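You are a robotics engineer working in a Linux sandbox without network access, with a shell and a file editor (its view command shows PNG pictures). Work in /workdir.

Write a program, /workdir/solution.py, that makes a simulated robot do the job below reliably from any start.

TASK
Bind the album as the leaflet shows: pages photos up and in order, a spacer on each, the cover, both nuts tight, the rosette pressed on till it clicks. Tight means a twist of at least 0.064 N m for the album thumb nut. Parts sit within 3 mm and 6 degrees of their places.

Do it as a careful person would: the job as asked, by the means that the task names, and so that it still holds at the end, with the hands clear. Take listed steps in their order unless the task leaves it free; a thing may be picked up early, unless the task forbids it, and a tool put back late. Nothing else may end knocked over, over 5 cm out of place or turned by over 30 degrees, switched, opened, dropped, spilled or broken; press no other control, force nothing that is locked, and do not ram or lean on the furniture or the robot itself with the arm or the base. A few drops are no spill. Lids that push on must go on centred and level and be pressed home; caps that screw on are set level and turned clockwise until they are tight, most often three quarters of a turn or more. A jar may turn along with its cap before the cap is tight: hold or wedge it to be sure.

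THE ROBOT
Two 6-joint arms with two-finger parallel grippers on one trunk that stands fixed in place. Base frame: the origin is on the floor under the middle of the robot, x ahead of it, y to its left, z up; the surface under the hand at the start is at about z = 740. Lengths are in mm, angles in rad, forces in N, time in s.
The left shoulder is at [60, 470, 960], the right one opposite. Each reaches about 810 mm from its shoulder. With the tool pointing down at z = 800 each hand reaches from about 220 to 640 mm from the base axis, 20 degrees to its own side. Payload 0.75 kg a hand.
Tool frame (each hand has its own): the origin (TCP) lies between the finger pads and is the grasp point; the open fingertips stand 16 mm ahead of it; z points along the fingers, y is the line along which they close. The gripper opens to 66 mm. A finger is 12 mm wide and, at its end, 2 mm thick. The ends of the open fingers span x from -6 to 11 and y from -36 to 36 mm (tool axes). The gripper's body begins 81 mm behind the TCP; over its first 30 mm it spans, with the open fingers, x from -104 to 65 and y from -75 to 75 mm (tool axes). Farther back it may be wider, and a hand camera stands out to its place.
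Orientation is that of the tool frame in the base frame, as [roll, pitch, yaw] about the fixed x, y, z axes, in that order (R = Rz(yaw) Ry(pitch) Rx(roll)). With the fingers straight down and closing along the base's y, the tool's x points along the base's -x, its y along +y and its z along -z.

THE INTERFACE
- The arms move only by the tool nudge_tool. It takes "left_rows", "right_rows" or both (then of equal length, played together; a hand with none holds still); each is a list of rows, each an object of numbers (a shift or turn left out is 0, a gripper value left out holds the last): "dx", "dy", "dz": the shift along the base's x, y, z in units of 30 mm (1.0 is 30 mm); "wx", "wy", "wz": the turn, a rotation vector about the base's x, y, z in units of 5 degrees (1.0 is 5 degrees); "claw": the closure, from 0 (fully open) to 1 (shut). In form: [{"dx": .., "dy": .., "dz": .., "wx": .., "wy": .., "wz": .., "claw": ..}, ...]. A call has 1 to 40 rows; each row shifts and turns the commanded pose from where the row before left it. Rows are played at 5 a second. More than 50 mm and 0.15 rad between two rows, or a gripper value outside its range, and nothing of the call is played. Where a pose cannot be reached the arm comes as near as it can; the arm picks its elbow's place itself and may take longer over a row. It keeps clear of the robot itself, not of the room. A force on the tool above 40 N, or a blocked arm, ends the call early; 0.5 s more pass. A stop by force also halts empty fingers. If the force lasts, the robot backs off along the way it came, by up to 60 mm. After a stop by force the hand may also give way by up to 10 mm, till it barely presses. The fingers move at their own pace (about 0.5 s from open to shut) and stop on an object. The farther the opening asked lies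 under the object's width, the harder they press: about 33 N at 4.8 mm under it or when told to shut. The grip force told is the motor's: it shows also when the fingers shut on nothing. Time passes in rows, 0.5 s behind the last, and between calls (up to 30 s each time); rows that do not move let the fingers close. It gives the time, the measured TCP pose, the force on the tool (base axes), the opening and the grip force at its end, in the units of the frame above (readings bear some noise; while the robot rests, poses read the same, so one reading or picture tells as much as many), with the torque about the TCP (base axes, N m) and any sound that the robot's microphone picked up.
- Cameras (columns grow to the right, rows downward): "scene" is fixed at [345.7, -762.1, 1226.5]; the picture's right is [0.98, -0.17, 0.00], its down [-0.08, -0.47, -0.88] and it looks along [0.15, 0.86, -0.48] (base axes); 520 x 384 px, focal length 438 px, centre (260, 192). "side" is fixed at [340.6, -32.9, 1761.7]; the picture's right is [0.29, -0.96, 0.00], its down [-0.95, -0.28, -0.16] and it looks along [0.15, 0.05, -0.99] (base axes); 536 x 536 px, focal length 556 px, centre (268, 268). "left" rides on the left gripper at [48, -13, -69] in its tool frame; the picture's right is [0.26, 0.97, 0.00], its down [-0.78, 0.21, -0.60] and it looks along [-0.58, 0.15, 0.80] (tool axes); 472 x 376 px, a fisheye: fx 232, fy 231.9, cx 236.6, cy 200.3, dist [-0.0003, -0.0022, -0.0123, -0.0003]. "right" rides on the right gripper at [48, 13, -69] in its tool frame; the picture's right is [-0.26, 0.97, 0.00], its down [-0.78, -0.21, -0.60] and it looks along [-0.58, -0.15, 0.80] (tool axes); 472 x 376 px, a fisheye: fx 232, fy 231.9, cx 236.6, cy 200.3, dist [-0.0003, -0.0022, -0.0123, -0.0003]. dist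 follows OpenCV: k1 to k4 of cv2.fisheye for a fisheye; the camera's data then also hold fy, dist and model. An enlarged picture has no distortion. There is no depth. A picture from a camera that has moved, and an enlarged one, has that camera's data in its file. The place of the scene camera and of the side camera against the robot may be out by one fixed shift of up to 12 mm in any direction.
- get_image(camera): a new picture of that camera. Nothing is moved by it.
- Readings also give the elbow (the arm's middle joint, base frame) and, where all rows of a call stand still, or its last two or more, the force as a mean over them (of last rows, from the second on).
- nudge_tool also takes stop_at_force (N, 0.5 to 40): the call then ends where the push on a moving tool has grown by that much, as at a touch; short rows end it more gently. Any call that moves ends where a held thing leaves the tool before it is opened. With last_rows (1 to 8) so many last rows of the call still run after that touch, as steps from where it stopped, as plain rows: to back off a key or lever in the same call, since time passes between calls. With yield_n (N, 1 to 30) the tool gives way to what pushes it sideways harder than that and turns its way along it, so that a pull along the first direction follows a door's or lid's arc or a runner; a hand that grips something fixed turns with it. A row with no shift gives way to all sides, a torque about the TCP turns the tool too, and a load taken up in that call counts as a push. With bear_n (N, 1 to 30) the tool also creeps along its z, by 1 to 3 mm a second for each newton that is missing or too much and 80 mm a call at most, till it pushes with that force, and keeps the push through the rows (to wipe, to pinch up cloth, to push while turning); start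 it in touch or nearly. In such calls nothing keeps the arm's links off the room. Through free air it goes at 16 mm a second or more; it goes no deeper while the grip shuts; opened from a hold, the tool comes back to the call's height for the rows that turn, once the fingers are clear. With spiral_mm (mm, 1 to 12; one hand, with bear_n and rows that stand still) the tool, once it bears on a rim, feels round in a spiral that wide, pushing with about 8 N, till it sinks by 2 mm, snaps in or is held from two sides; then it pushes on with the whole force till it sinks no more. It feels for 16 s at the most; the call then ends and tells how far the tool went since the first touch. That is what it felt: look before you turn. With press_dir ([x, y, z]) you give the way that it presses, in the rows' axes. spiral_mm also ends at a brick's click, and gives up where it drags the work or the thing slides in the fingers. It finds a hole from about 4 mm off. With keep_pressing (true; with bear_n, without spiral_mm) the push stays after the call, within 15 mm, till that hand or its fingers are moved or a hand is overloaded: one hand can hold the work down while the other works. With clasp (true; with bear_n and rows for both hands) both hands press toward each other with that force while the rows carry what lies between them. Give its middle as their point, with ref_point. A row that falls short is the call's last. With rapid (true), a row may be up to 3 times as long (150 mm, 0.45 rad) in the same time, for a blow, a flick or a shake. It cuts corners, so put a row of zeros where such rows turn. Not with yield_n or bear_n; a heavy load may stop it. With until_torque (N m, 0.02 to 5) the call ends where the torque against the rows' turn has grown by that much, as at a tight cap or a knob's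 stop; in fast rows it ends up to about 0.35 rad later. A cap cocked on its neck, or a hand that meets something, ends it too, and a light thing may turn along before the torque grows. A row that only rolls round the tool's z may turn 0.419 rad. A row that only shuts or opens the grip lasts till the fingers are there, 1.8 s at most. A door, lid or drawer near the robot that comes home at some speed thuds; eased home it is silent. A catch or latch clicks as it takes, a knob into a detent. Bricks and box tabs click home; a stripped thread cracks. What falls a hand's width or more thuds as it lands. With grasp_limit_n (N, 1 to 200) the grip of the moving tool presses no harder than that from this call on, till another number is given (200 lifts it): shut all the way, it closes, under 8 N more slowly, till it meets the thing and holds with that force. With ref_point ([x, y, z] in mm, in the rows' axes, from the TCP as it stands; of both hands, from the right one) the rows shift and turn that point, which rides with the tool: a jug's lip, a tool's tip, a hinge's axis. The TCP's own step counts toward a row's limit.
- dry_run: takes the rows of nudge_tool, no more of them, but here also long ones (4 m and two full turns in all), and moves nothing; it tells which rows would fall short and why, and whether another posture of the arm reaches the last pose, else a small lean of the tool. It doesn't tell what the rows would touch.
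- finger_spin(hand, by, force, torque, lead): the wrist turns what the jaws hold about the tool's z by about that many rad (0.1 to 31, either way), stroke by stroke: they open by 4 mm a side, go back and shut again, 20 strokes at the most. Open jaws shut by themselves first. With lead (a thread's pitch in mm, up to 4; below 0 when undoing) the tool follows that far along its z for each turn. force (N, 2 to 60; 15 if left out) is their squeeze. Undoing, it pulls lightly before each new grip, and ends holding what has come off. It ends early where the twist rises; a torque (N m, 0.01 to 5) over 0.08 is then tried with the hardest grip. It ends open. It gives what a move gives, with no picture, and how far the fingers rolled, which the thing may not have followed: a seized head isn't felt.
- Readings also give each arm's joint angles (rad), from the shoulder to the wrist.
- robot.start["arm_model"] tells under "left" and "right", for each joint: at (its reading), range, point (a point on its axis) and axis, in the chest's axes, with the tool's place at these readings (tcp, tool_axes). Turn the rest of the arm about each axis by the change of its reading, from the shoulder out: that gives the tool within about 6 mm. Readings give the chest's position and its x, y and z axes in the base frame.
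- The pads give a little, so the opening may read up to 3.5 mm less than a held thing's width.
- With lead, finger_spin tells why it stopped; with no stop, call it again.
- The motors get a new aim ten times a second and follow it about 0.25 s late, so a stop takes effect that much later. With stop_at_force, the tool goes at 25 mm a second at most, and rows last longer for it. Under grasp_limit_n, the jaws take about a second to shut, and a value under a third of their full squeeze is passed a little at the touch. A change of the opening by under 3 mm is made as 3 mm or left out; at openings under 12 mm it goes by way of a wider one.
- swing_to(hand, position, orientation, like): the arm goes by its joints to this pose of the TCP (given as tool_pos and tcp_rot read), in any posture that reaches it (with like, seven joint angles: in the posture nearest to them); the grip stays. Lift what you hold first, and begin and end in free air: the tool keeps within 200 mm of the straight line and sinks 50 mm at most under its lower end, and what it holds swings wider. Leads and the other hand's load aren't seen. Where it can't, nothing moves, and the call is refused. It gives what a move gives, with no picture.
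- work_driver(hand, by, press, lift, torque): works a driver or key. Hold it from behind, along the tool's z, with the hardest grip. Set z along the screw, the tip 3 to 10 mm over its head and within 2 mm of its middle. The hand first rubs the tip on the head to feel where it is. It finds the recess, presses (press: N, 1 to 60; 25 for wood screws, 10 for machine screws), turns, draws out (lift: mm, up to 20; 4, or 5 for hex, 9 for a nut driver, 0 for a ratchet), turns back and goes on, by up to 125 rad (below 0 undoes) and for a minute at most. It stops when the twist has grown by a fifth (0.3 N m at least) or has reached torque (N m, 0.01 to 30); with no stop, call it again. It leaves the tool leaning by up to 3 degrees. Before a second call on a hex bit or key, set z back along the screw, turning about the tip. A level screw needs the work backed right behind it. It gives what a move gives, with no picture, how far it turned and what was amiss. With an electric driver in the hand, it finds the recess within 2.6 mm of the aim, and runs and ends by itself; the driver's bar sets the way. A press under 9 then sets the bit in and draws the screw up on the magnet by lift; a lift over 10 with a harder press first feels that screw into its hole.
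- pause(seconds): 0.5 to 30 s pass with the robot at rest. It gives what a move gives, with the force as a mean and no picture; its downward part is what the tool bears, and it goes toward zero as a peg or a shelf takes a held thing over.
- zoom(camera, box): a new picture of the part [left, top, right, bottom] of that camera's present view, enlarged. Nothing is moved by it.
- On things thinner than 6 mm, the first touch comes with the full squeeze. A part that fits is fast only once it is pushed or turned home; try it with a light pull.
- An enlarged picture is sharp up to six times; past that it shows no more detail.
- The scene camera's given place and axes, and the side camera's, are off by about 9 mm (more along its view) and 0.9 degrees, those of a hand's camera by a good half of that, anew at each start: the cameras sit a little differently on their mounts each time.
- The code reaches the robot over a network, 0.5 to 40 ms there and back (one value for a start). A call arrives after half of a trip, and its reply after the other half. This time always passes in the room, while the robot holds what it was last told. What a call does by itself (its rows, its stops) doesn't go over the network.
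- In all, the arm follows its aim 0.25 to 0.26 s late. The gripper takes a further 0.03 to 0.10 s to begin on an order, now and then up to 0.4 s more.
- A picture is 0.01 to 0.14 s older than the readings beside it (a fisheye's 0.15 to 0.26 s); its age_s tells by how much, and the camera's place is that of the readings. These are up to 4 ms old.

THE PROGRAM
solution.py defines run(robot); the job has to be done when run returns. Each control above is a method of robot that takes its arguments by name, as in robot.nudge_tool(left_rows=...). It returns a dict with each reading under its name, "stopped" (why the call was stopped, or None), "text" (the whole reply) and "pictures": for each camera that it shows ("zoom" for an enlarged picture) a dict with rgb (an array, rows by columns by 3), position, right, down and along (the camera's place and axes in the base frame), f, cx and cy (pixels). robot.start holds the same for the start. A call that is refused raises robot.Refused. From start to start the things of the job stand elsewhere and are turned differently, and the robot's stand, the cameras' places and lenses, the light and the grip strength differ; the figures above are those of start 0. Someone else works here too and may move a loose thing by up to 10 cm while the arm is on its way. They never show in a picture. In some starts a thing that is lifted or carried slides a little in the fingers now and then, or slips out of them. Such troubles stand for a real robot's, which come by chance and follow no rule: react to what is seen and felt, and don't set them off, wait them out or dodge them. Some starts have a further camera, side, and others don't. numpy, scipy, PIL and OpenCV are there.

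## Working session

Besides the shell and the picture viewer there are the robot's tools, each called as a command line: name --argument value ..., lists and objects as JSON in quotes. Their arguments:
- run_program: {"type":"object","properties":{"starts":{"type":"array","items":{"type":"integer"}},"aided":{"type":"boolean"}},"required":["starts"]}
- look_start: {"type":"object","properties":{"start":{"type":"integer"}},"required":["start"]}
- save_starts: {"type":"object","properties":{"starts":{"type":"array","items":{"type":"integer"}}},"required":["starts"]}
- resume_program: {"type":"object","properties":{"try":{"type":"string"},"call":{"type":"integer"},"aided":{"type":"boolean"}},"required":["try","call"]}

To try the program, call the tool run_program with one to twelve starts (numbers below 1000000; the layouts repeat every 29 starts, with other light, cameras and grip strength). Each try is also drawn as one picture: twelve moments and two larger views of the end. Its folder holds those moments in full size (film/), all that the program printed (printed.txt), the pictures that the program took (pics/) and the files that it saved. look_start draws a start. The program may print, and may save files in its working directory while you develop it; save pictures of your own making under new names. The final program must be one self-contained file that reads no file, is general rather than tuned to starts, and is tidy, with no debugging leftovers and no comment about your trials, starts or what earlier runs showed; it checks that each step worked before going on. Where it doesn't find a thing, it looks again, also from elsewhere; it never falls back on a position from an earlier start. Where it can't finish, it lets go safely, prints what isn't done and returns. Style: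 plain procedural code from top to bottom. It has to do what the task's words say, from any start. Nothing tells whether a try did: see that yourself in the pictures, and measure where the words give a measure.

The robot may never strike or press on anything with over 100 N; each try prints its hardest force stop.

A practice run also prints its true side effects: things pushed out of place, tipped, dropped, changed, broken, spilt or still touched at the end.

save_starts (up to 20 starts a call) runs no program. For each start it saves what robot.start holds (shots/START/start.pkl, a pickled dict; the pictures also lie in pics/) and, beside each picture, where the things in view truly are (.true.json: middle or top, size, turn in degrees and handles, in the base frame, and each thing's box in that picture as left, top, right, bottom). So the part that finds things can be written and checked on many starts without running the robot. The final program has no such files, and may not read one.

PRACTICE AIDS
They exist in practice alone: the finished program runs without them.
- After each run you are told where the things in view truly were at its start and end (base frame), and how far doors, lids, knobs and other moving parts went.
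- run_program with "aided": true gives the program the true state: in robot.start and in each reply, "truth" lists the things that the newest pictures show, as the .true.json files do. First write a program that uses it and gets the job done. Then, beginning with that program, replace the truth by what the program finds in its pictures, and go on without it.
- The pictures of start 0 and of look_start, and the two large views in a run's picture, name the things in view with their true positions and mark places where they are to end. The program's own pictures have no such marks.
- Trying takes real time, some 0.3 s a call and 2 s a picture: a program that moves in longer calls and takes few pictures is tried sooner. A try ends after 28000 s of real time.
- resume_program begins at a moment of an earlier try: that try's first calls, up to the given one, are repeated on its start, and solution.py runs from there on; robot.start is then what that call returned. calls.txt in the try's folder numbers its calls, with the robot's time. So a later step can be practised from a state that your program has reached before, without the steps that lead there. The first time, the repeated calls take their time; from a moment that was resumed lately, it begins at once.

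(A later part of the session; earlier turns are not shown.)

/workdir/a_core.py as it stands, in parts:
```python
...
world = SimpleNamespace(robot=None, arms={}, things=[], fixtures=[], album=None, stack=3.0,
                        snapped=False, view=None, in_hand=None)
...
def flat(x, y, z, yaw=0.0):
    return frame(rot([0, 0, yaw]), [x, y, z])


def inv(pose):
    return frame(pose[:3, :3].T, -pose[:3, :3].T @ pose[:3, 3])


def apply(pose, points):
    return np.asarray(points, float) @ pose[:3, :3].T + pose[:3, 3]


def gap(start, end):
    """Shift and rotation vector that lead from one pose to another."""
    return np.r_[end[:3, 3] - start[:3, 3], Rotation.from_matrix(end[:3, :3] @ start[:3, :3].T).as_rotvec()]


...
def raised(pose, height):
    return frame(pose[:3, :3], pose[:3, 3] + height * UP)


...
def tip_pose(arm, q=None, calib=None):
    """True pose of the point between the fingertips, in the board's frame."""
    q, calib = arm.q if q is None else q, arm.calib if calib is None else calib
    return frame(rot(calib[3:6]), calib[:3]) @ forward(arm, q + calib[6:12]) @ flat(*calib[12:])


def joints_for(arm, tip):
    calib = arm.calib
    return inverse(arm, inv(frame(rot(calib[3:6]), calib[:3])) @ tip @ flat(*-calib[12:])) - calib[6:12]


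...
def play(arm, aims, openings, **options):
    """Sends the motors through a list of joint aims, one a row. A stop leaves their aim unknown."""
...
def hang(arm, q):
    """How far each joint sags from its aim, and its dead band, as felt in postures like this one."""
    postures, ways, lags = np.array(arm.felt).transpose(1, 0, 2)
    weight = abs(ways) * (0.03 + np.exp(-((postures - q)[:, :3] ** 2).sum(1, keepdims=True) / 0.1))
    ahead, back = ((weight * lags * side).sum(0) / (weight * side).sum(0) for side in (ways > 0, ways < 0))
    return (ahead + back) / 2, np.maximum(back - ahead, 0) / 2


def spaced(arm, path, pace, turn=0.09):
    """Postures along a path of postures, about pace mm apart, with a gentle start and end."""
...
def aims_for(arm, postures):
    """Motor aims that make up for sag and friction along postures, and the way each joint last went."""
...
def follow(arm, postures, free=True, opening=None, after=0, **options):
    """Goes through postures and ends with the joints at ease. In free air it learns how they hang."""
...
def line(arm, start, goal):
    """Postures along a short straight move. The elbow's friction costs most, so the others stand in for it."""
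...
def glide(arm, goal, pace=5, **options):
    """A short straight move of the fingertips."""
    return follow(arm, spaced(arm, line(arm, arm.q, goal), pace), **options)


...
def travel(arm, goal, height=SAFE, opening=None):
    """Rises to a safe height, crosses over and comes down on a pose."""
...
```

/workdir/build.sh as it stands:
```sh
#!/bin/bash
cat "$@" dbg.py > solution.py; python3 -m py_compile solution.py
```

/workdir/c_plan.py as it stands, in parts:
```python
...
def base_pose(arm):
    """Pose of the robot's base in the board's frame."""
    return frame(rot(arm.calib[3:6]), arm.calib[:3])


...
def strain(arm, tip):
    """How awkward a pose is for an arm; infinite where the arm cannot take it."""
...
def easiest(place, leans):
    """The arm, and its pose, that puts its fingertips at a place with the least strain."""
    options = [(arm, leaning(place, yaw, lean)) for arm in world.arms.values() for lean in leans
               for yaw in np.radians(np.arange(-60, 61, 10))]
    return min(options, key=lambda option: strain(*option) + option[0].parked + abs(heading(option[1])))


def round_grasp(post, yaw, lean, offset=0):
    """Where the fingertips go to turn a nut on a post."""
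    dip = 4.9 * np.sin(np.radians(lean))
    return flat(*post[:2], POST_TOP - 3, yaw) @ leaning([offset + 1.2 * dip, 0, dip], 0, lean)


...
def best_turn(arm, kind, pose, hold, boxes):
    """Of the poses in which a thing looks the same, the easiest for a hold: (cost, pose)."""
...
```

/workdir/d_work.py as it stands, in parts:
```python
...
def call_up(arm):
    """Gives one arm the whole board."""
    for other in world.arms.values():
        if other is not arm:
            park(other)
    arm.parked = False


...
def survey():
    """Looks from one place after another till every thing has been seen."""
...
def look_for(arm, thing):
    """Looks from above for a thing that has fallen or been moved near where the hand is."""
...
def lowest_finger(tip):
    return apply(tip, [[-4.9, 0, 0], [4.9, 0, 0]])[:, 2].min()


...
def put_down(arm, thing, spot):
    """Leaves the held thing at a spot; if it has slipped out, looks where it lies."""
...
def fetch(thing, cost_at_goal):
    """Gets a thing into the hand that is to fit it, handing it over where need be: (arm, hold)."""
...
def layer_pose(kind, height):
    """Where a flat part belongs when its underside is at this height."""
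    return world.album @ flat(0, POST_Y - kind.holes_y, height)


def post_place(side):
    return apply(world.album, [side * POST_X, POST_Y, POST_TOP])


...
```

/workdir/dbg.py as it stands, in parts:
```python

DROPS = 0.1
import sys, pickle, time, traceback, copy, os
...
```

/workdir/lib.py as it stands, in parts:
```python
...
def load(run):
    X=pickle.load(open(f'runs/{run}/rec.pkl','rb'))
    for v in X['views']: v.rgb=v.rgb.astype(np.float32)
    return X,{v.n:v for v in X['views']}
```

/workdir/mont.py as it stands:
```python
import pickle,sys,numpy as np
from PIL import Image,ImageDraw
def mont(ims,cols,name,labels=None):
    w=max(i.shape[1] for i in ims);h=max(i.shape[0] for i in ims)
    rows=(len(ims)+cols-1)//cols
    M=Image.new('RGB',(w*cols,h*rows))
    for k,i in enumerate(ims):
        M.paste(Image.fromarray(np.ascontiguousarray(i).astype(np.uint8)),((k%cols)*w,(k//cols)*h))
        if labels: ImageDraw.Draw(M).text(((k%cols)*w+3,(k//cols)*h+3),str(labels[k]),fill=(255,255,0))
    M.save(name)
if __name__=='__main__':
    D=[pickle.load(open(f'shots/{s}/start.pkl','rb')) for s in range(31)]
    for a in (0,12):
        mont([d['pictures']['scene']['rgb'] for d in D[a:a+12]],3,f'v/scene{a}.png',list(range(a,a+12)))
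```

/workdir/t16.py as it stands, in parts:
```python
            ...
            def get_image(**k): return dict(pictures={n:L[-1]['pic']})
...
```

View /workdir/v/b.png

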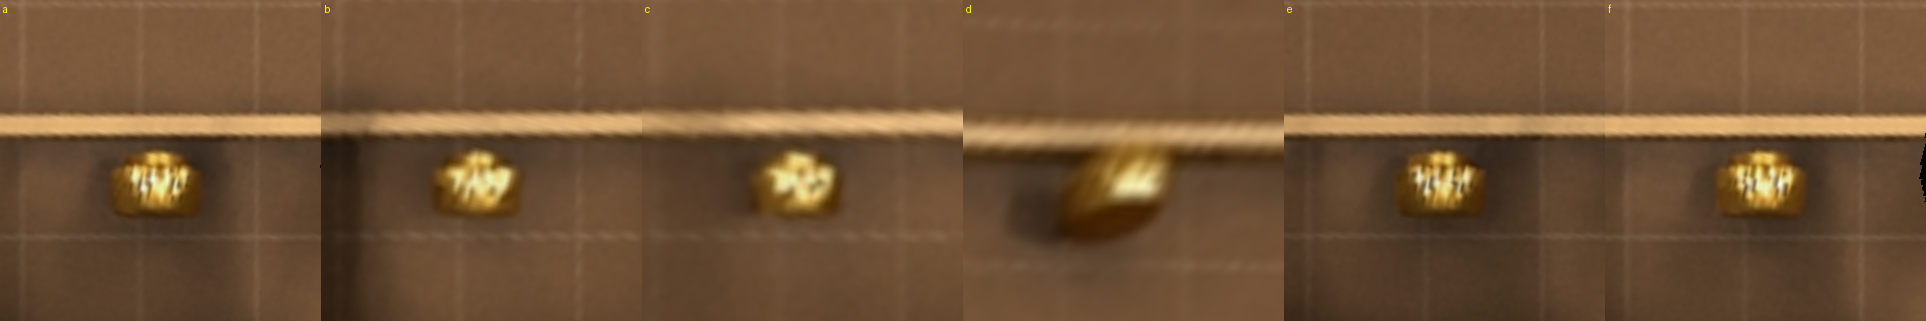

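```bash
cd /workdir && grep -n "plan nut" -A75 runs/034_start4/printed.txt | cut -c1-190 | sed -n 1,135p
```

```text
213:  plan nut 9.9 right (31, np.float64(0.0), 0) -67.0 (array([-125.,  -70.,    0.]), np.float64(0.0))
214-  sight nut 0.98 [  1.   -1.2  -0.5   2.5 -17.2   0. ]
215-  pick nut [ 0.7 -0.9  0.9 -2.7  2.2 -0. ] [ 0.4 -1.1  0.7 -2.8  0.4 -3.8] 17.2
216-  release [-0.1  0.1  1.  -0.2 -0.2 -0.4]
217:  plan nut 3.6 left (31, np.float64(0.0), 0) 0.0 None
218-  sight nut 0.95 [ 0.2  1.7 -1.3 -0.   5.4 -0. ]
219-  pick nut [ 1.2 -0.2  2.5 -7.9 -3.2 -2.4] [ 1.5 -0.3  2.4 -7.2 -5.7 -4. ] 17.2
220-  hold 1.0 [-0.3  0.2 -0.   0.5  1.4 -0. ] 17.2
221-  post 0.95 [0.2 0.2 0. ] 22
222-  above [ 0.6  0.7  6.4  0.  -2.2  2.9]
223-  hold 1.0 [ 0.1 -0.  -0.   0.3  0.2 -0. ] 17.2
224-  hold 1.0 [-0.  -0.  -0.  -0.  -0.1 -0. ] 17.2
225-  in [ 0.2 -0.  -1.6 -1.1  0.1 -6.7]
226-  started [ 3.71  1.92 -2.92] [545  69 788] -93 0 | [505  50 765] -90 0 |
227-  locate left 230 0.92 0.09 [ -3.1  -2.4   1.1 -10.2   4.1  -2.5]
228-  nut 1.0 [ 0.3 -0.3] 35.3 [-575.6  -46.2] [545  69 788] -93 0 | [505  50 765] -90 0 |
229-   shut [-1. -2.  2.] 16.8  turn 64.0 0.04 1009.6 [545  70 788] -148 0 | [505  50 765] -90 0 |
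230-   shut [-1. -2.  1.] 16.8  turn 63.0 0.02 1021.0 [546  69 788] 151 0 | [505  50 765] -90 0 |
231-   shut [-1. -2.  2.] 16.8  turn 63.0 -0.0 1032.2 [546  69 788] 90 0 | [506  49 765] -90 0 |
232-   shut [-1. -2.  1.] 16.8  turn 63.0 -0.09 1043.7 [546  69 788] 30 0 | [506  49 765] -90 0 |
233-  nut 1.0 [ 0.3 -0. ] 34.7 [-575.6  -46.3] [546  69 788] 30 0 | [506  49 765] -90 0 |
234-   shut [-1. -2.  1.] 16.8  turn 63.0 -0.03 1058.0 [546  70 787] -30 0 | [506  50 765] -90 0 |
235-   shut [-1. -2.  1.] 16.8  turn 64.0 -0.05 1069.4 [545  70 787] -89 0 | [505  50 765] -90 0 |
236-   shut [-1. -2.  0.] 16.8  turn 63.0 0.05 1080.9 [545  70 787] -149 0 | [505  50 765] -90 0 |
237-   shut [-1. -1.  1.] 16.8  turn 64.0 -0.05 1092.4 [545  70 787] 151 0 | [505  50 765] -90 0 |
238-  nut 1.0 [-0.4  0.7] 34.4 [-576.   -46.1] [546  70 787] 150 0 | [505  50 765] -90 0 |
239-   shut [-1. -2.  1.] 16.8  turn 63.0 -0.05 1104.4 [546  70 787] 89 0 | [505  50 765] -90 0 |
240-   shut [-1. -2.  1.] 16.8  turn 64.0 0.0 1113.3 [545  70 787] 31 0 | [505  50 765] -90 0 |
241-   shut [-1. -2.  1.] 16.8  turn 63.0 -0.04 1122.2 [545  71 787] -30 0 | [505  51 765] -90 0 |
242-   shut [-1. -2.  1.] 16.8  turn 63.0 -0.05 1131.1 [545  70 787] -90 0 | [505  50 765] -90 0 |
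243-  nut 1.0 [-0.5  0.2] 33.9 [-576.  -46.] [545  70 787] -91 0 | [505  50 765] -90 0 |
244-   shut [-1. -2.  1.] 16.8  turn 64.0 0.01 1142.8 [545  70 786] -150 0 | [505  50 765] -90 0 |
245-   shut [-2. -3.  1.] 16.8  turn 63.0 -0.06 1151.5 [545  70 786] 150 0 | [505  51 765] -90 0 |
246-   shut [-1. -1.  1.] 16.8  turn 63.0 0.06 1160.1 [545  71 786] 92 1 | [505  51 765] -90 1 |
247-   shut [-1. -1.  1.] 16.8  turn 63.0 -0.02 1168.9 [545  71 786] 31 1 | [505  51 765] -90 1 |
248-  nut 1.0 [-0.1  0. ] 33.4 [-576.1  -46.4] [545  71 786] 31 0 | [505  51 765] -90 0 |
249-   shut [-1. -3.  1.] 16.8  turn 63.0 0.01 1180.7 [545  71 786] -31 0 | [505  51 765] -90 0 |
250-   shut [-1. -2.  1.] 16.8  turn 63.0 0.03 1191.6 [545  71 786] -91 0 | [505  51 765] -90 0 |
251-   shut [-1. -2.  1.] 16.8  turn 63.0 0.03 1200.4 [545  71 786] -151 0 | [505  51 765] -90 0 |
252-   shut [-2. -2.  1.] 16.8  turn 63.0 0.09 1209.2 [545  71 785] 148 0 | [505  51 765] -90 0 |
253-  nut 1.0 [-0.  0.] 32.5 [-576.4  -46.3] [545  71 785] 148 0 | [505  51 765] -90 0 |
254-   shut [-1. -3.  1.] 16.8  turn 63.0 -0.02 1221.0 [546  71 785] 88 0 | [505  51 765] -90 0 |
255-   shut [-2. -2.  1.] 16.8  turn 63.0 0.05 1229.8 [546  71 785] 28 0 | [506  51 765] -90 0 |
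256-   shut [-2. -1.  1.] 16.8  turn 63.0 0.01 1238.7 [546  71 785] -32 0 | [506  51 765] -90 0 |
257-  nut 1.0 [0. 0.] 32.3 [-576.6  -46.7] [546  71 785] -32 0 | [506  51 765] -90 0 |
258-  tight? 4.04 0.88 32.5 0.033
259-   shut [-1. -2.  1.] 16.8  turn 64.0 0.04 1250.5 [546  71 785] -91 0 | [506  51 765] -90 0 |
260-   shut [-1. -2.  1.] 16.8  turn 63.0 0.1 1259.5 [546  71 785] -150 0 | [506  51 765] -90 0 |
261-  nut 1.0 [0. 0.] 32.2 [-576.6  -46.5] [546  71 785] -150 0 | [506  51 765] -90 0 |
262-  tight? 4.39 0.62 32.3 0.047
263-   shut [-1. -2.  1.] 16.8  turn 63.0 0.02 1271.3 [546  71 785] 150 0 | [506  51 765] -90 0 |
264-   shut [-1. -2.  1.] 16.8  turn 63.0 -0.02 1280.1 [546  71 785] 91 0 | [506  51 765] -90 0 |
265-  nut 1.0 [-0.  0.] 32.1 [-576.8  -47.2] [546  71 785] 91 0 | [506  51 765] -90 0 |
266-  tight? 4.74 0.42 32.2 0.036
267-   shut [-2. -3.  1.] 16.8  turn 63.0 -0.02 1292.1 [546  71 784] 29 0 | [506  51 765] -90 0 |
268-   shut [-2. -2.  1.] 16.8  turn 63.0 0.06 1300.7 [546  71 784] -32 0 | [506  51 765] -90 0 |
269-   shut [-2. -2.  1.] 16.8  turn 63.0 0.09 1309.3 [546  71 784] -92 0 | [506  51 765] -90 0 |
270-  nut 1.0 [ 0.  -0.1] 31.3 [-576.7  -47.2] [546  71 784] -92 0 | [506  51 765] -90 0 |
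271-  tight? 5.27 0.42 32.1 0.039
272-   shut [-2. -2.  1.] 16.8  turn 63.0 0.09 1321.0 [546  71 784] -152 0 | [506  51 765] -90 0 |
273-   shut [-2. -1.  1.] 16.8  turn 63.0 -0.01 1330.2 [546  71 784] 148 0 | [506  51 765] -90 0 |
274-  nut 1.0 [-0.1  0.1] 31.0 [-577.  -47.] [546  71 784] 147 0 | [506  51 765] -90 0 |
275-  tight? 5.62 0.73 31.3 0.034
276-   shut [-1. -3.  1.] 16.8  turn 63.0 -0.03 1342.0 [546  71 784] 88 0 | [506  51 765] -90 0 |
277-   shut [-2. -2.  1.] 16.8  turn 63.0 0.02 1350.9 [546  71 784] 29 0 | [506  51 765] -90 0 |
278-  nut 1.0 [ 0.3 -0.1] 30.9 [-576.8  -47.2] [546  71 784] 29 0 | [506  51 765] -90 0 |
279-  tight? 5.97 0.79 31.0 0.04
280-   shut [-1. -1.  1.] 16.8  turn 62.0 0.16 1362.7 [546  71 783] -29 0 | [506  51 765] -90 0 |
281-   shut [-1. -2.  1.] 16.8  turn 62.0 0.12 1371.3 [546  71 783] -31 0 | [506  51 765] -91 0 |
282-   shut [-2. -2.  1.] 16.8  turn 62.0 0.11 1380.2 [547  71 783] -31 0 | [506  51 765] -90 0 |
283-  nut 1.0 [ 0.  -0.6] 30.9 [-577.3  -47.4] [547  71 783] -31 0 | [506  51 765] -90 0 |
284-  tight? 6.49 0.71 30.9 0.064
285-   shut [-1. -2.  1.] 16.8  turn 62.0 0.11 1392.1 [547  71 783] -31 0 | [507  51 765] -91 0 |
286-   shut [-1. -1.  1.] 16.8  turn 62.0 0.06 1400.8 [547  71 783] -31 0 | [506  51 765] -90 0 |
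287-   shut [-0. -2.  1.] 16.8  turn 62.0 0.12 1409.8 [547  71 783] -31 0 | [507  51 765] -91 0 |
288-  nut 1.0 [ 0.1 -0.1] 30.8 [-577.5  -47.3] [547  71 783] -31 0 | [507  51 765] -91 0 |
289-  tight? 7.01 0.2 30.9 0.115
290-CHECKPOINT screw_on nut call 524 real 4089
291:  plan nut 6.3 right (36, np.float64(0.0), 0) -15.0 None
292-  locate right 204 0.91 0.11 [  3.5   1.1   1.7   4.5 -10.    3.6]
293-  sight nut 0.9 [ 0.1 -0.2 -2.3 -3.  12.6  0. ]
294-  pick nut [ 0.6 -0.6  0.4  1.5 -6.6 -2.2] [-1.2 -0.4 -0.8  1.5  0.3 -3.3] 17.0
295-  hold 1.0 [ 1.6  0.2 -0.   1.2  0.4 -0. ] 17.0
296-  post 0.93 [0.4 0.  0. ] 13
297-  above [-2.  -0.3  2.8 -4.3  4.5  1.7]
298-  hold 1.0 [ 0.   0.  -0.   1.6 -0.8 -0. ] 17.0
299-  hold 1.0 [-0.3 -0.  -0.   1.9 -0.3 -0. ] 17.2
300-  in [-0.1 -0.6 -1.4  0.6  1.9 -0.2]
301-  started [-1.27  1.44 -3.33] [467  72 788] -62 0 | [547  71 783] -31 0 | [507  51 765] -90 0 |
302-  nut 1.0 [0.7 0.4] 34.3 [-558.6  -51.1] [467  72 788] -62 0 | [547  71 783] -31 0 | [507  51 765] -90 0 |
303-   shut [ 0. -2. -5.] 16.6  turn 35.0 -0.02 1493.5 [467  73 788] -95 1 | [547  72 784] -31 1 | [507  52 765] -91 1 |
304-   shut [ 0. -2. -5.] 16.6  turn 35.0 0.1 1501.1 [467  73 788] -126 2 | [547  73 784] -31 2 | [507  52 766] -90 2 |
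305-   shut [ 1. -2. -5.] 16.6  turn 35.0 0.02 1508.7 [468  73 788] -156 2 | [548  73 784] -31 2 | [507  52 766] -90 2 |
306-   shut [ 1. -2. -4.] 16.8  turn 35.0 0.04 1516.3 [468  73 788] 174 2 | [548  72 784] -31 2 | [507  52 766] -91 2 |
307-   shut [ 1. -1. -5.] 16.6  turn 35.0 0.1 1524.2 [468  73 788] 144 2 | [548  72 784] -31 2 | [507  52 766] -91 2 |
308-   shut [ 1. -1. -5.] 16.8  turn 35.0 -0.0 1532.0 [468  74 788] 114 3 | [548  74 784] -31 3 | [508  53 766] -90 3 |
309-   shut [ 1. -1. -5.] 16.8  turn 35.0 0.06 1539.7 [468  74 788] 84 3 | [548  73 784] -31 3 | [507  53 766] -91 3 |
310-   shut [ 1. -1. -5.] 16.8  turn 35.0 0.17 1547.3 [468  74 788] 55 3 | [548  73 784] -31 3 | [507  53 766] -91 3 |
311-  nut 1.0 [-0.1 -0.1] 33.9 [-558.7  -51.6] [468  72 788] 55 0 | [548  71 783] -31 0 | [507  52 765] -90 0 |
312-   shut [-0. -2. -5.] 16.6  turn 35.0 0.12 1558.1 [467  73 788] 24 1 | [547  73 783] -31 1 | [507  52 765] -90 1 |
313-   shut [ 0. -2. -5.] 16.8  turn 36.0 0.07 1565.9 [467  73 788] -12 1 | [547  73 784] -31 1 | [507  53 765] -90 1 |
314-   shut [-0. -2. -5.] 17.0  turn 36.0 0.06 1573.8 [467  73 788] -47 1 | [547  73 784] -31 1 | [507  53 765] -90 1 |
315-   shut [-0. -2. -5.] 17.0  turn 36.0 0.06 1581.7 [467  73 787] -83 1 | [547  73 784] -31 1 | [507  53 765] -90 1 |
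316-   shut [ 0. -2. -5.] 16.8  turn 36.0 -0.03 1589.8 [467  73 787] -119 1 | [547  73 784] -31 1 | [507  53 765] -90 1 |
317-   shut [ 0. -1. -5.] 16.8  turn 36.0 0.05 1597.7 [468  74 787] -154 2 | [548  73 784] -31 2 | [508  53 765] -90 2 |
318-   shut [ 0. -2. -5.] 16.8  turn 36.0 0.02 1605.4 [468  74 787] 174 1 | [548  73 784] -31 2 | [508  53 765] -90 2 |
319-   shut [ 1. -2. -5.] 16.8  turn 36.0 0.06 1612.8 [468  74 787] 144 2 | [548  73 784] -31 2 | [508  53 766] -90 2 |
320-  nut 1.0 [0.1 0.2] 33.2 [-558.9  -52.3] [468  73 787] 144 0 | [548  72 783] -31 0 | [508  52 765] -90 0 |
321-   shut [ 0. -1. -5.] 16.8  turn 36.0 -0.02 1622.2 [468  73 787] 110 1 | [548  73 784] -31 1 | [508  53 765] -90 1 |
322-   shut [ 0. -2. -4.] 17.2  turn 36.0 -0.05 1628.3 [468  73 787] 74 1 | [548  73 784] -31 1 | [508  53 765] -90 1 |
323-   shut [ 1. -1. -5.] 17.0  turn 36.0 0.01 1634.5 [468  73 787] 38 1 | [548  73 784] -31 1 | [508  53 765] -90 1 |
324-   shut [ 0. -2. -5.] 16.8  turn 36.0 -0.06 1640.8 [468  73 787] 1 1 | [548  73 784] -31 1 | [508  53 765] -90 1 |
325-   shut [ 0. -2. -5.] 16.8  turn 36.0 -0.02 1647.2 [468  73 787] -34 1 | [548  73 784] -31 1 | [508  53 765] -90 1 |
326-   shut [ 1. -1. -5.] 16.8  turn 36.0 -0.05 1653.5 [468  74 787] -67 1 | [548  73 784] -31 1 | [508  53 765] -91 1 |
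327-   shut [ 1. -1. -5.] 17.0  turn 36.0 -0.05 1659.9 [468  74 787] -97 1 | [548  73 784] -31 1 | [508  53 765] -90 1 |
328-   shut [ 0. -1. -5.] 17.0  turn 36.0 -0.02 1666.2 [468  74 787] -126 2 | [548  74 784] -31 2 | [508  53 766] -90 2 |
329-  nut 1.0 [-0. -0.] 32.5 [-559.1  -52.5] [468  73 786] -126 0 | [548  72 783] -31 0 | [508  53 765] -90 0 |
330-   shut [ 1. -2. -5.] 17.0  turn 35.0 -0.05 1675.9 [468  73 786] -161 1 | [548  73 784] -31 1 | [508  53 765] -90 1 |
331-   shut [-0. -1. -5.] 17.2  turn 35.0 -0.02 1681.9 [467  74 786] 163 1 | [547  74 784] -31 1 | [507  53 765] -90 1 |
332-   shut [ 0. -1. -5.] 17.0  turn 36.0 -0.03 1688.1 [467  74 786] 127 1 | [547  73 784] -31 1 | [507  53 765] -90 1 |
333-   shut [ 0. -1. -5.] 16.8  turn 36.0 -0.06 1694.5 [468  73 786] 91 1 | [548  73 784] -31 1 | [507  53 765] -90 1 |
334-   shut [ 0. -1. -5.] 16.8  turn 36.0 -0.07 1700.7 [468  73 786] 55 1 | [548  73 784] -31 1 | [508  53 765] -90 1 |
335-   shut [ 0. -1. -5.] 16.8  turn 36.0 -0.01 1706.9 [468  73 786] 23 1 | [548  73 783] -31 1 | [508  53 765] -90 1 |
336-   shut [ 0. -1. -5.] 17.0  turn 36.0 -0.06 1713.3 [468  74 786] -12 1 | [548  73 784] -31 1 | [508  53 765] -90 1 |
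337-   shut [ 1. -2. -5.] 17.2  turn 36.0 -0.07 1719.6 [468  73 786] -48 1 | [548  73 784] -31 1 | [508  53 765] -90 1 |
338-  nut 1.0 [-0.   0.1] 32.1 [-559.   -52.7] [468  73 786] -48 0 | [548  73 783] -31 0 | [508  53 765] -90 0 |
339-   shut [ 1. -2. -4.] 17.2  turn 36.0 -0.08 1729.0 [468  74 786] -84 1 | [548  73 784] -31 1 | [508  53 765] -90 1 |
340-   shut [ 0. -1. -4.] 16.8  turn 35.0 -0.01 1735.0 [468  74 786] -120 1 | [548  74 784] -31 1 | [508  53 765] -90 1 |
341-   shut [ 0. -2. -5.] 16.8  turn 36.0 -0.02 1741.1 [468  74 786] -155 1 | [548  73 784] -31 1 | [508  53 765] -90 1 |
342-   shut [ 1. -2. -5.] 17.0  turn 36.0 -0.02 1747.3 [468  74 786] 173 1 | [548  73 784] -31 1 | [508  53 765] -90 1 |
343-   shut [ 1. -1. -4.] 17.0  turn 36.0 -0.03 1753.5 [468  74 786] 143 1 | [548  73 784] -31 1 | [508  53 765] -91 1 |
344-   shut [ 1. -1. -4.] 17.0  turn 36.0 -0.06 1759.7 [468  74 785] 114 1 | [548  74 784] -31 1 | [508  53 765] -90 1 |
345-   shut [ 1. -1. -5.] 17.0  turn 36.0 0.08 1765.9 [468  74 785] 84 2 | [548  74 784] -31 2 | [508  54 766] -90 2 |
346-   shut [ 1. -0. -4.] 17.0  turn 36.0 0.07 1772.2 [468  75 785] 54 2 | [548  74 784] -31 2 | [508  54 766] -90 2 |
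347-  nut 1.0 [-0.2 -0. ] 31.4 [-558.9  -53.1] [468  73 785] 54 0 | [548  73 783] -31 0 | [508  53 765] -90 0 |
```

```bash
cd /workdir && cat > t60.py <<'E'
from lib import *
exec(open('d_work.py').read())
S=pickle.load(open('runs/034_start4/states.pkl','rb'));d=pickle.loads(S[min(S)])
vars(world).update(d)
def allruns(arm,post,lean):
    runs,run=[],[]
    for y in np.arange(141,-142,-3):
        ok=strain(arm,round_grasp(post,np.radians(y),lean))<4.6
        if ok: run.append(y)
        elif run: runs.append(run);run=[]
    if run: runs.append(run)
    return [(int(r[0]),int(r[-1])) for r in runs]
for B in ((505,50),(505,0),(505,100),(505,-50),(555,0)):
    for arm in world.arms.values():
        arm.calib=np.r_[-B[0]-55,-B[1],-746,np.zeros(9),1,0,14.5]
    world.album=flat(-55,0,0)
    for side in (1,-1):
        for arm in world.arms.values():
            print(B,side,arm.name,{l:allruns(arm,post_place(side),l) for l in (18,25,31,36,39,42)})
print(arm.limits)
E
python3 t60.py
```

```text
(505, 50) 1 right {18: [], 25: [], 31: [], 36: [], 39: [], 42: [(57, 54), (42, 33)]}
(505, 50) 1 left {18: [(21, -30), (-48, -96)], 25: [(24, -30), (-48, -102)], 31: [(27, -33), (-45, -105)], 36: [(27, -33), (-45, -105)], 39: [(27, -36), (-45, -105)], 42: [(27, -36), (-42, -105)]}
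(505, 50) -1 right {18: [], 25: [(78, 63), (45, 27)], 31: [(90, 60), (45, 15)], 36: [(96, 60), (48, 9)], 39: [(99, 57), (48, 6)], 42: [(99, 57), (48, 6)]}
(505, 50) -1 left {18: [(69, -36), (-54, -141)], 25: [(60, -39), (-51, -141)], 31: [(54, -39), (-51, -141)], 36: [(51, -42), (-48, -138)], 39: [(48, -42), (-51, -135)], 42: [(45, -36), (-54, -135)]}
(505, 0) 1 right {18: [], 25: [], 31: [(69, 54), (36, 18)], 36: [(78, 51), (39, 9)], 39: [(81, 51), (39, 6)], 42: [(84, 51), (39, 6)]}
(505, 0) 1 left {18: [(-27, -33)], 25: [(-3, -33), (-51, -81)], 31: [(6, -36), (-51, -90)], 36: [(9, -36), (-48, -93)], 39: [(9, -39), (-48, -93)], 42: [(9, -39), (-48, -96)]}
(505, 0) -1 right {18: [(102, 60), (42, -3)], 25: [(108, 60), (42, -9)], 31: [(111, 57), (45, -12)], 36: [(114, 57), (45, -12)], 39: [(114, 54), (45, -15)], 42: [(114, 54), (48, -15)]}
(505, 0) -1 left {18: [(33, -39), (-57, -126)], 25: [(33, -39), (-57, -126)], 31: [(30, -42), (-54, -126)], 36: [(30, -42), (-51, -126)], 39: [(30, -45), (-51, -123)], 42: [(27, -45), (-54, -123)]}
(505, 100) 1 right {18: [], 25: [], 31: [], 36: [], 39: [], 42: []}
(505, 100) 1 left {18: [(51, -27), (-45, -120)], 25: [(48, -27), (-42, -120)], 31: [(48, -30), (-42, -117)], 36: [(45, -30), (-39, -117)], 39: [(45, -33), (-39, -114)], 42: [(42, -30), (-42, -114)]}
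(505, 100) -1 right {18: [], 25: [], 31: [], 36: [(48, 45)], 39: [(72, 63), (48, 36)], 42: [(78, 60), (51, 33)]}
(505, 100) -1 left {18: [(126, -33), (-48, -141)], 25: [(90, -33), (-48, -141)], 31: [(78, -36), (-45, -141)], 36: [(72, -39), (-48, -141)], 39: [(69, -33), (-51, -141)], 42: [(66, -36), (-48, -141)]}
(505, -50) 1 right {18: [(69, 51), (33, 12)], 25: [(87, 51), (33, -3)], 31: [(93, 48), (36, -9)], 36: [(96, 48), (36, -12)], 39: [(96, 48), (36, -12)], 42: [(96, 45), (39, -15)]}
(505, -50) 1 left {18: [], 25: [], 31: [(-27, -39), (-54, -63)], 36: [(-15, -39), (-54, -75)], 39: [(-12, -39), (-51, -78)], 42: [(-9, -42), (-51, -81)]}
(505, -50) -1 right {18: [(132, 57), (39, -39)], 25: [(129, 54), (39, -36)], 31: [(129, 54), (42, -36)], 36: [(126, 51), (42, -33)], 39: [(126, 51), (45, -33)], 42: [(126, 54), (42, -33)]}
(505, -50) -1 left {18: [(-6, -42), (-60, -93)], 25: [(3, -42), (-60, -105)], 31: [(9, -45), (-57, -108)], 36: [(9, -45), (-57, -111)], 39: [(9, -45), (-57, -111)], 42: [(9, -48), (-54, -111)]}
(555, 0) 1 right {18: [], 25: [], 31: [], 36: [], 39: [], 42: [(54, 48), (36, 27)]}
(555, 0) 1 left {18: [], 25: [], 31: [(-24, -33), (-48, -51)], 36: [(-12, -33), (-48, -66)], 39: [(-9, -33), (-45, -69)], 42: [(-6, -36), (-45, -72)]}
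(555, 0) -1 right {18: [], 25: [(78, 57), (39, 12)], 31: [(90, 54), (39, 3)], 36: [(93, 54), (42, 0)], 39: [(96, 51), (42, -3)], 42: [(96, 51), (42, -3)]}
(555, 0) -1 left {18: [(3, -36), (-54, -90)], 25: [(12, -36), (-54, -99)], 31: [(15, -39), (-51, -105)], 36: [(18, -39), (-51, -105)], 39: [(18, -39), (-48, -105)], 42: [(18, -42), (-48, -105)]}
[[-3.05  3.05]
 [-1.82  1.22]
 [ 0.03  3.11]
 [-3.05  3.05]
 [-1.83  2.2 ]
 [-3.05  3.05]]
```

```bash
cd /workdir && cat > e4.py <<'E'


def tr(name):
    r = world.robot.get_image(camera='scene')
    return [(t['name'][-9:], t['centre'], t['yaw'], t['tilt'], t['foot_top_z']) for t in r['truth'] if any(n in t['name'] for n in name) and abs(t['centre'][1] - B[1]) < 118 and t['centre'][0] < 590]


def drag_test(thing, at, way, sink, names, bear=None):
    arm, pose = easiest(at, (25, 31, 36))
    pose = raised(pose, at[2] - lowest_finger(pose))
    call_up(arm)
    travel(arm, raised(pose, 14), opening=0)
    glide(arm, raised(pose, -sink), 3, free=False)
    print(' touch', arm.name, (gap(pose, tip_pose(arm)) * K).round(1), tr(names))
    end = flat(*way, 0) @ raised(pose, -sink)
    if bear:
        aims = aims_for(arm, spaced(arm, line(arm, arm.q, end), 4))[0]
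        r = play(arm, aims, [None] * len(aims), bear_n=bear, press_dir=[0, 0, -1]); arm.sure = False; arm.aim = arm.q - hang(arm, arm.q)[0]
    else:
        r = follow(arm, spaced(arm, line(arm, joints_for(arm, raised(pose, -sink)), end), 4), free=False)
    print(' dragged', way, sink, bear, (gap(pose, tip_pose(arm)) * K).round(1), r[arm.name + '_force'], tr(names))
    glide(arm, raised(tip_pose(arm), 30), 8, free=False)
    return arm


def assemble():
    global B
    B = -base_pose(world.arms['left'])[:2, 3]
    page, spacer = world.things[1], world.things[2]
    for thing, y, names in ((page, 80, ['page', 'back']), (spacer, -80, ['spacer', 'back'])):
        seat = layer_pose(thing.kind, 7)
        arm, hold = fetch(thing, lambda arm, hold: best_turn(arm, thing.kind, seat, hold, None)[0])
        put_down(arm, thing, flat(-55, y, 0))
        for way, sink, bear in (((0, -12), 2, None), ((0, 12), 5, None), ((15, 0), 4, None), ((-15, 0), 1, 3)):
            drag_test(thing, apply(thing.pose, [0, 0, thing.kind.thick]), way, sink, names, bear)
            look_for(arm, thing)
            survey()
    arm, hold = fetch(page, lambda arm, hold: best_turn(arm, page.kind, seat, hold, None)[0])
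    travel(arm, world.album @ flat(0, 36, 50) @ inv(arm.held))
    look_for(arm, page)
    print('LEANING', tr(['page', 'back']))
    survey()
    for _ in range(2):
        drag_test(page, apply(page.pose, [0, 18, 2]), (0, 25), 4, ['page', 'back'])
        look_for(arm, page)
        survey()
E
sed -i 's/^DROPS = 0.1/DROPS = 0/' dbg.py && ./build.sh a_core.py b_see.py c_plan.py d_work.py e4.py
```

```text
(no output)
```

run_program --starts '[4,5,9]' --aided true

```text
start 4: the program ran to its end; ended at 393 s after 204 calls; force stops 0; side effects: none; picture: runs/035_start4/film.png
truly, at the start (base frame, mm): red album page middle [635.0, 295.0, 755.0], turned -90.0 degrees; spacer strip middle [480.0, -100.0, 754.0], turned -90.0 degrees; cream album page middle [480.0, 205.0, 755.0], turned -90.0 degrees; spacer strip middle [480.0, -148.0, 754.0], turned -90.0 degrees; green album page middle [480.0, 385.0, 755.0], turned -90.0 degrees; spacer strip middle [480.0, -196.0, 754.0], turned -90.0 degrees; pink album page middle [635.0, 205.0, 755.0], turned -90.0 degrees; spacer strip middle [480.0, -244.0, 754.0], turned -90.0 degrees; blue album page middle [480.0, 295.0, 755.0], turned -90.0 degrees; spacer strip middle [480.0, -292.0, 754.0], turned -90.0 degrees; album front cover middle [635.0, -105.0, 757.0], turned -90.0 degrees; album thumb nut middle [568.0, -326.0, 752.0], turned -89.0 degrees; album thumb nut middle [505.0, -347.0, 746.0], turned -57.0 degrees; red rosette middle [677.0, -301.0, 752.0], turned 66.0 degrees; album back cover middle [505.0, 50.0, 765.0], turned -90.0 degrees; brown project board middle [560.0, 50.0, 746.0], turned -90.0 degrees
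truly, at the end (base frame, mm): red album page middle [512.0, 103.0, 752.0], turned -90.0 degrees; spacer strip middle [436.0, -15.0, 747.0], turned -89.0 degrees; cream album page middle [480.0, 205.0, 755.0], turned -90.0 degrees; spacer strip middle [480.0, -148.0, 754.0], turned -90.0 degrees; green album page middle [480.0, 385.0, 755.0], turned -90.0 degrees; spacer strip middle [480.0, -196.0, 754.0], turned -90.0 degrees; pink album page middle [635.0, 205.0, 755.0], turned -90.0 degrees; spacer strip middle [480.0, -244.0, 754.0], turned -90.0 degrees; blue album page middle [480.0, 295.0, 755.0], turned -90.0 degrees; spacer strip middle [480.0, -292.0, 754.0], turned -90.0 degrees; album front cover middle [635.0, -105.0, 757.0], turned -90.0 degrees; album thumb nut middle [568.0, -326.0, 752.0], turned -89.0 degrees; album thumb nut middle [505.0, -347.0, 746.0], turned -57.0 degrees; red rosette middle [677.0, -301.0, 752.0], turned 66.0 degrees; album back cover middle [505.0, 50.0, 765.0], turned -90.0 degrees; grey basket middle [560.0, -550.0, 780.0], turned 180.0 degrees
-0.4 -0.9] 0.0
  plan spacer 9.6 left (18, 0, 0) 0.0 None
  NOLOCK left
  sight spacer 1.0 [  1.9   0.5  -3.5   0.9 -13.6  -0.3]
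  pick spacer [-0.2  0.6 -0.2  4.3  2.2  0.8] [-0.2  0.7 -0.2  4.7  2.4  1. ] 0.0
  plan spacer 4.2 left (25, 0, 0) 0.0 None
  NOLOCK left
  sight spacer 1.0 [-1.7 -0.5 -3.9 -2.9 -8.5 -0.7]
  pick spacer [ 0.3  0.5  0.9  2.9 -0.7  2.2] [ 0.3  0.6  0.8  3.8 -0.4  1. ] 0.0
  plan spacer 8.9 left (18, 0, 0) 0.0 None
  NOLOCK left
  sight spacer 1.0 [  1.6   0.3  -3.4  -5.2 -13.6   0.9]
  pick spacer [ 0.2  0.5 -1.2  4.2  1.8  4.6] [-0.8  0.6 -1.5  6.2  7.4 -1.2] 0.0
  plan spacer 4.4 left (25, 0, 0) 0.0 None
  NOLOCK left
  sight spacer 1.0 [-1.8 -0.3 -4.   3.5 -8.3 -0. ]
  pick spacer [-0.4 -1.   0.8 -4.  -3.5 -4.4] [-0.7 -0.6  0.4 -4.1 -2.5 -1. ] 0.0
Stopped: the spacer could not be picked up
Not done: red page, spacer, cream page, spacer, green page, spacer, pink page, spacer, blue page, spacer, front cover, nut, nut, rosette
calls 204 real 368 11:24 11:30 
............................................................................................................................................................................................................................................................................................................................................................................................................................................................................................................................................................................................................................................................................................................................................................................................................................................................................................................................................................................................................................................................................................................................................................................................................................................................................................................................................................................................................................................................................................................................................................

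start 5: the program ran to its end; ended at 876 s after 431 calls; force stops 0; side effects: none; picture: runs/035_start5/film.png
truly, at the start (base frame, mm): red album page middle [685.0, 245.0, 755.0], turned -90.0 degrees; spacer strip middle [530.0, -150.0, 754.0], turned -90.0 degrees; cream album page middle [530.0, 155.0, 755.0], turned -90.0 degrees; spacer strip middle [530.0, -198.0, 754.0], turned -90.0 degrees; green album page middle [530.0, 335.0, 755.0], turned -90.0 degrees; spacer strip middle [530.0, -246.0, 754.0], turned -90.0 degrees; pink album page middle [685.0, 155.0, 755.0], turned -90.0 degrees; spacer strip middle [530.0, -294.0, 754.0], turned -90.0 degrees; blue album page middle [530.0, 245.0, 755.0], turned -90.0 degrees; spacer strip middle [530.0, -342.0, 754.0], turned -90.0 degrees; album front cover middle [685.0, -155.0, 757.0], turned -90.0 degrees; album thumb nut middle [499.0, -111.0, 752.0], turned -113.0 degrees; album thumb nut middle [388.0, -344.0, 746.0], turned -33.0 degrees; red rosette middle [659.0, -328.0, 752.0], turned -145.0 degrees; album back cover middle [555.0, 0.0, 765.0], turned -90.0 degrees; brown project board middle [610.0, 0.0, 746.0], turned -90.0 degrees
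truly, at the end (base frame, mm): red album page middle [563.0, 21.0, 772.0], turned -90.0 degrees; spacer strip middle [561.0, -87.0, 747.0], turned -90.0 degrees; cream album page middle [533.0, 147.0, 755.0], turned -90.0 degrees; spacer strip middle [533.0, -206.0, 754.0], turned -90.0 degrees; green album page middle [532.0, 327.0, 755.0], turned -90.0 degrees; spacer strip middle [533.0, -254.0, 754.0], turned -90.0 degrees; pink album page middle [688.0, 147.0, 755.0], turned -90.0 degrees; spacer strip middle [533.0, -302.0, 754.0], turned -90.0 degrees; blue album page middle [533.0, 237.0, 755.0], turned -90.0 degrees; spacer strip middle [533.0, -350.0, 754.0], turned -90.0 degrees; album front cover middle [688.0, -163.0, 757.0], turned -90.0 degrees; album thumb nut middle [502.0, -119.0, 752.0], turned -113.0 degrees; album thumb nut middle [388.0, -344.0, 746.0], turned -33.0 degrees; red rosette middle [663.0, -336.0, 752.0], turned -145.0 degrees; album back cover middle [558.0, -9.0, 765.0], turned -90.0 degrees; grey basket middle [610.0, -600.0, 780.0], turned 180.0 degrees
 None [  1.7  19.6   2.3  -9.1 -15.9  -5.8] [5.6, -5.7, 3.7] [('lbum page', [561.0, 26.0, 772.0], -90.0, 63, [746.0, 798.0]), ('ack cover', [558.0, -4.0, 765.0], -90.0, 0, [746.0, 784.0])]
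  LOOK FOR red page [-43.  46.  29.]
  locate left 454 0.93 0.13 [-3.4  3.3 -0.8 -5.5 -0.9 -5. ]
  locate left 209 0.87 0.12 [  5.1   3.    3.9   2.2 -11.1   6.8]
  locate left 425 0.95 0.11 [-1.9 -4.5 -3.2 -3.5  8.1 -6.2]
  locate right 320 0.86 0.15 [-2.   5.4  0.5  4.5 -0.7  2.4]
  locate right 224 0.83 0.16 [-4.5 -0.1 -2.6  0.4  6.6  0.3]
  locate right 541 0.91 0.13 [ 4.6 -3.1  0.5 -4.7  1.6 -1. ]
  locate left 152 0.87 0.15 [ 3.6  0.5  3.3 -0.9 -9.7  3.5]
  locate left 364 0.92 0.12 [-0.1 -2.5 -3.2 -4.3  3.3 -3. ]
  locate left 406 0.94 0.1 [-1.1 -2.6 -2.9 -3.2  3.2 -2. ]
  found red page True 1.0 [-46.9  17.3  16. ] [ 4. 39.]
Not done: red page, spacer, cream page, spacer, green page, spacer, pink page, spacer, blue page, spacer, front cover, nut, nut, rosette
calls 431 real 874 11:24 11:38 
............................................................................................................................................................................................................................................................................................................................................................................................................................................................................................................................................................................................................................................................................................................................................................................................................................................................................................................................................................................................................................................................................................................................................................................................................................................................................................................................................................................................................................................................................................................................................................

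start 9: the program ran to its end; ended at 835 s after 410 calls; force stops 0; side effects: none; picture: runs/035_start9/film.png
truly, at the start (base frame, mm): red album page middle [635.0, 295.0, 755.0], turned -90.0 degrees; spacer strip middle [480.0, -100.0, 754.0], turned -90.0 degrees; cream album page middle [480.0, 205.0, 755.0], turned -90.0 degrees; spacer strip middle [480.0, -148.0, 754.0], turned -90.0 degrees; green album page middle [480.0, 385.0, 755.0], turned -90.0 degrees; spacer strip middle [480.0, -196.0, 754.0], turned -90.0 degrees; pink album page middle [635.0, 205.0, 755.0], turned -90.0 degrees; spacer strip middle [480.0, -244.0, 754.0], turned -90.0 degrees; blue album page middle [480.0, 295.0, 755.0], turned -90.0 degrees; spacer strip middle [480.0, -292.0, 754.0], turned -90.0 degrees; album front cover middle [635.0, -105.0, 757.0], turned -90.0 degrees; album thumb nut middle [581.0, -293.0, 752.0], turned -75.0 degrees; album thumb nut middle [434.0, -36.0, 752.0], turned -159.0 degrees; red rosette middle [679.0, -253.0, 752.0], turned -21.0 degrees; album back cover middle [505.0, 50.0, 765.0], turned -90.0 degrees; brown project board middle [560.0, 50.0, 746.0], turned -90.0 degrees
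truly, at the end (base frame, mm): red album page middle [516.0, 76.0, 772.0], turned -90.0 degrees; spacer strip middle [519.0, -49.0, 747.0], turned -89.0 degrees; cream album page middle [482.0, 202.0, 755.0], turned -90.0 degrees; spacer strip middle [482.0, -151.0, 754.0], turned -90.0 degrees; green album page middle [482.0, 382.0, 755.0], turned -90.0 degrees; spacer strip middle [482.0, -199.0, 754.0], turned -90.0 degrees; pink album page middle [637.0, 202.0, 755.0], turned -90.0 degrees; spacer strip middle [482.0, -247.0, 754.0], turned -90.0 degrees; blue album page middle [482.0, 292.0, 755.0], turned -90.0 degrees; spacer strip middle [482.0, -295.0, 754.0], turned -90.0 degrees; album front cover middle [637.0, -108.0, 757.0], turned -90.0 degrees; album thumb nut middle [583.0, -296.0, 752.0], turned -75.0 degrees; album thumb nut middle [436.0, -40.0, 752.0], turned -159.0 degrees; red rosette middle [681.0, -256.0, 752.0], turned -21.0 degrees; album back cover middle [508.0, 46.0, 765.0], turned -90.0 degrees; brown project board middle [562.0, 46.0, 746.0], turned -90.0 degrees
d (0, 25) 4 None [  0.4  13.9   6.4 -17.6 -19.3 -21.3] [-1.6, -0.5, 5.3] [('lbum page', [506.0, 85.0, 770.0], -90.0, 53, [746.0, 794.0]), ('ack cover', [505.0, 49.0, 765.0], -90.0, 0, [746.0, 784.0])]
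  LOOK FOR red page [-58.  62.  31.]
  found red page True 0.98 [-49.9  18.5  14.2] [-0. 37.]
 touch left [  8.8   5.8  11.4   4.2 -15.1   9.2] [('lbum page', [510.0, 81.0, 771.0], -90.0, 58, [746.0, 796.0]), ('ack cover', [506.0, 48.0, 765.0], -90.0, 0, [746.0, 784.0])]
 dragged (0, 25) 4 None [-1.2 20.3 -3.9 -4.6 -3.2 -6.6] [4.4, -6.3, -0.2] [('lbum page', [510.0, 81.0, 771.0], -90.0, 59, [746.0, 796.0]), ('ack cover', [506.0, 49.0, 765.0], -90.0, 0, [746.0, 784.0])]
  LOOK FOR red page [-51.  55.  30.]
  locate right 504 0.89 0.14 [ 2.5 -0.4 -3.9 -4.7  3.6  0.3]
  found red page True 0.98 [-37.6   9.5   4.4] [ 4. 31.]
Not done: red page, spacer, cream page, spacer, green page, spacer, pink page, spacer, blue page, spacer, front cover, nut, nut, rosette
calls 410 real 835 11:24 11:38 
............................................................................................................................................................................................................................................................................................................................................................................................................................................................................................................................................................................................................................................................................................................................................................................................................................................................................................................................................................................................................................................................................................................................................................................................................................................................................................................................................................................................................................................................................................................................................................
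```

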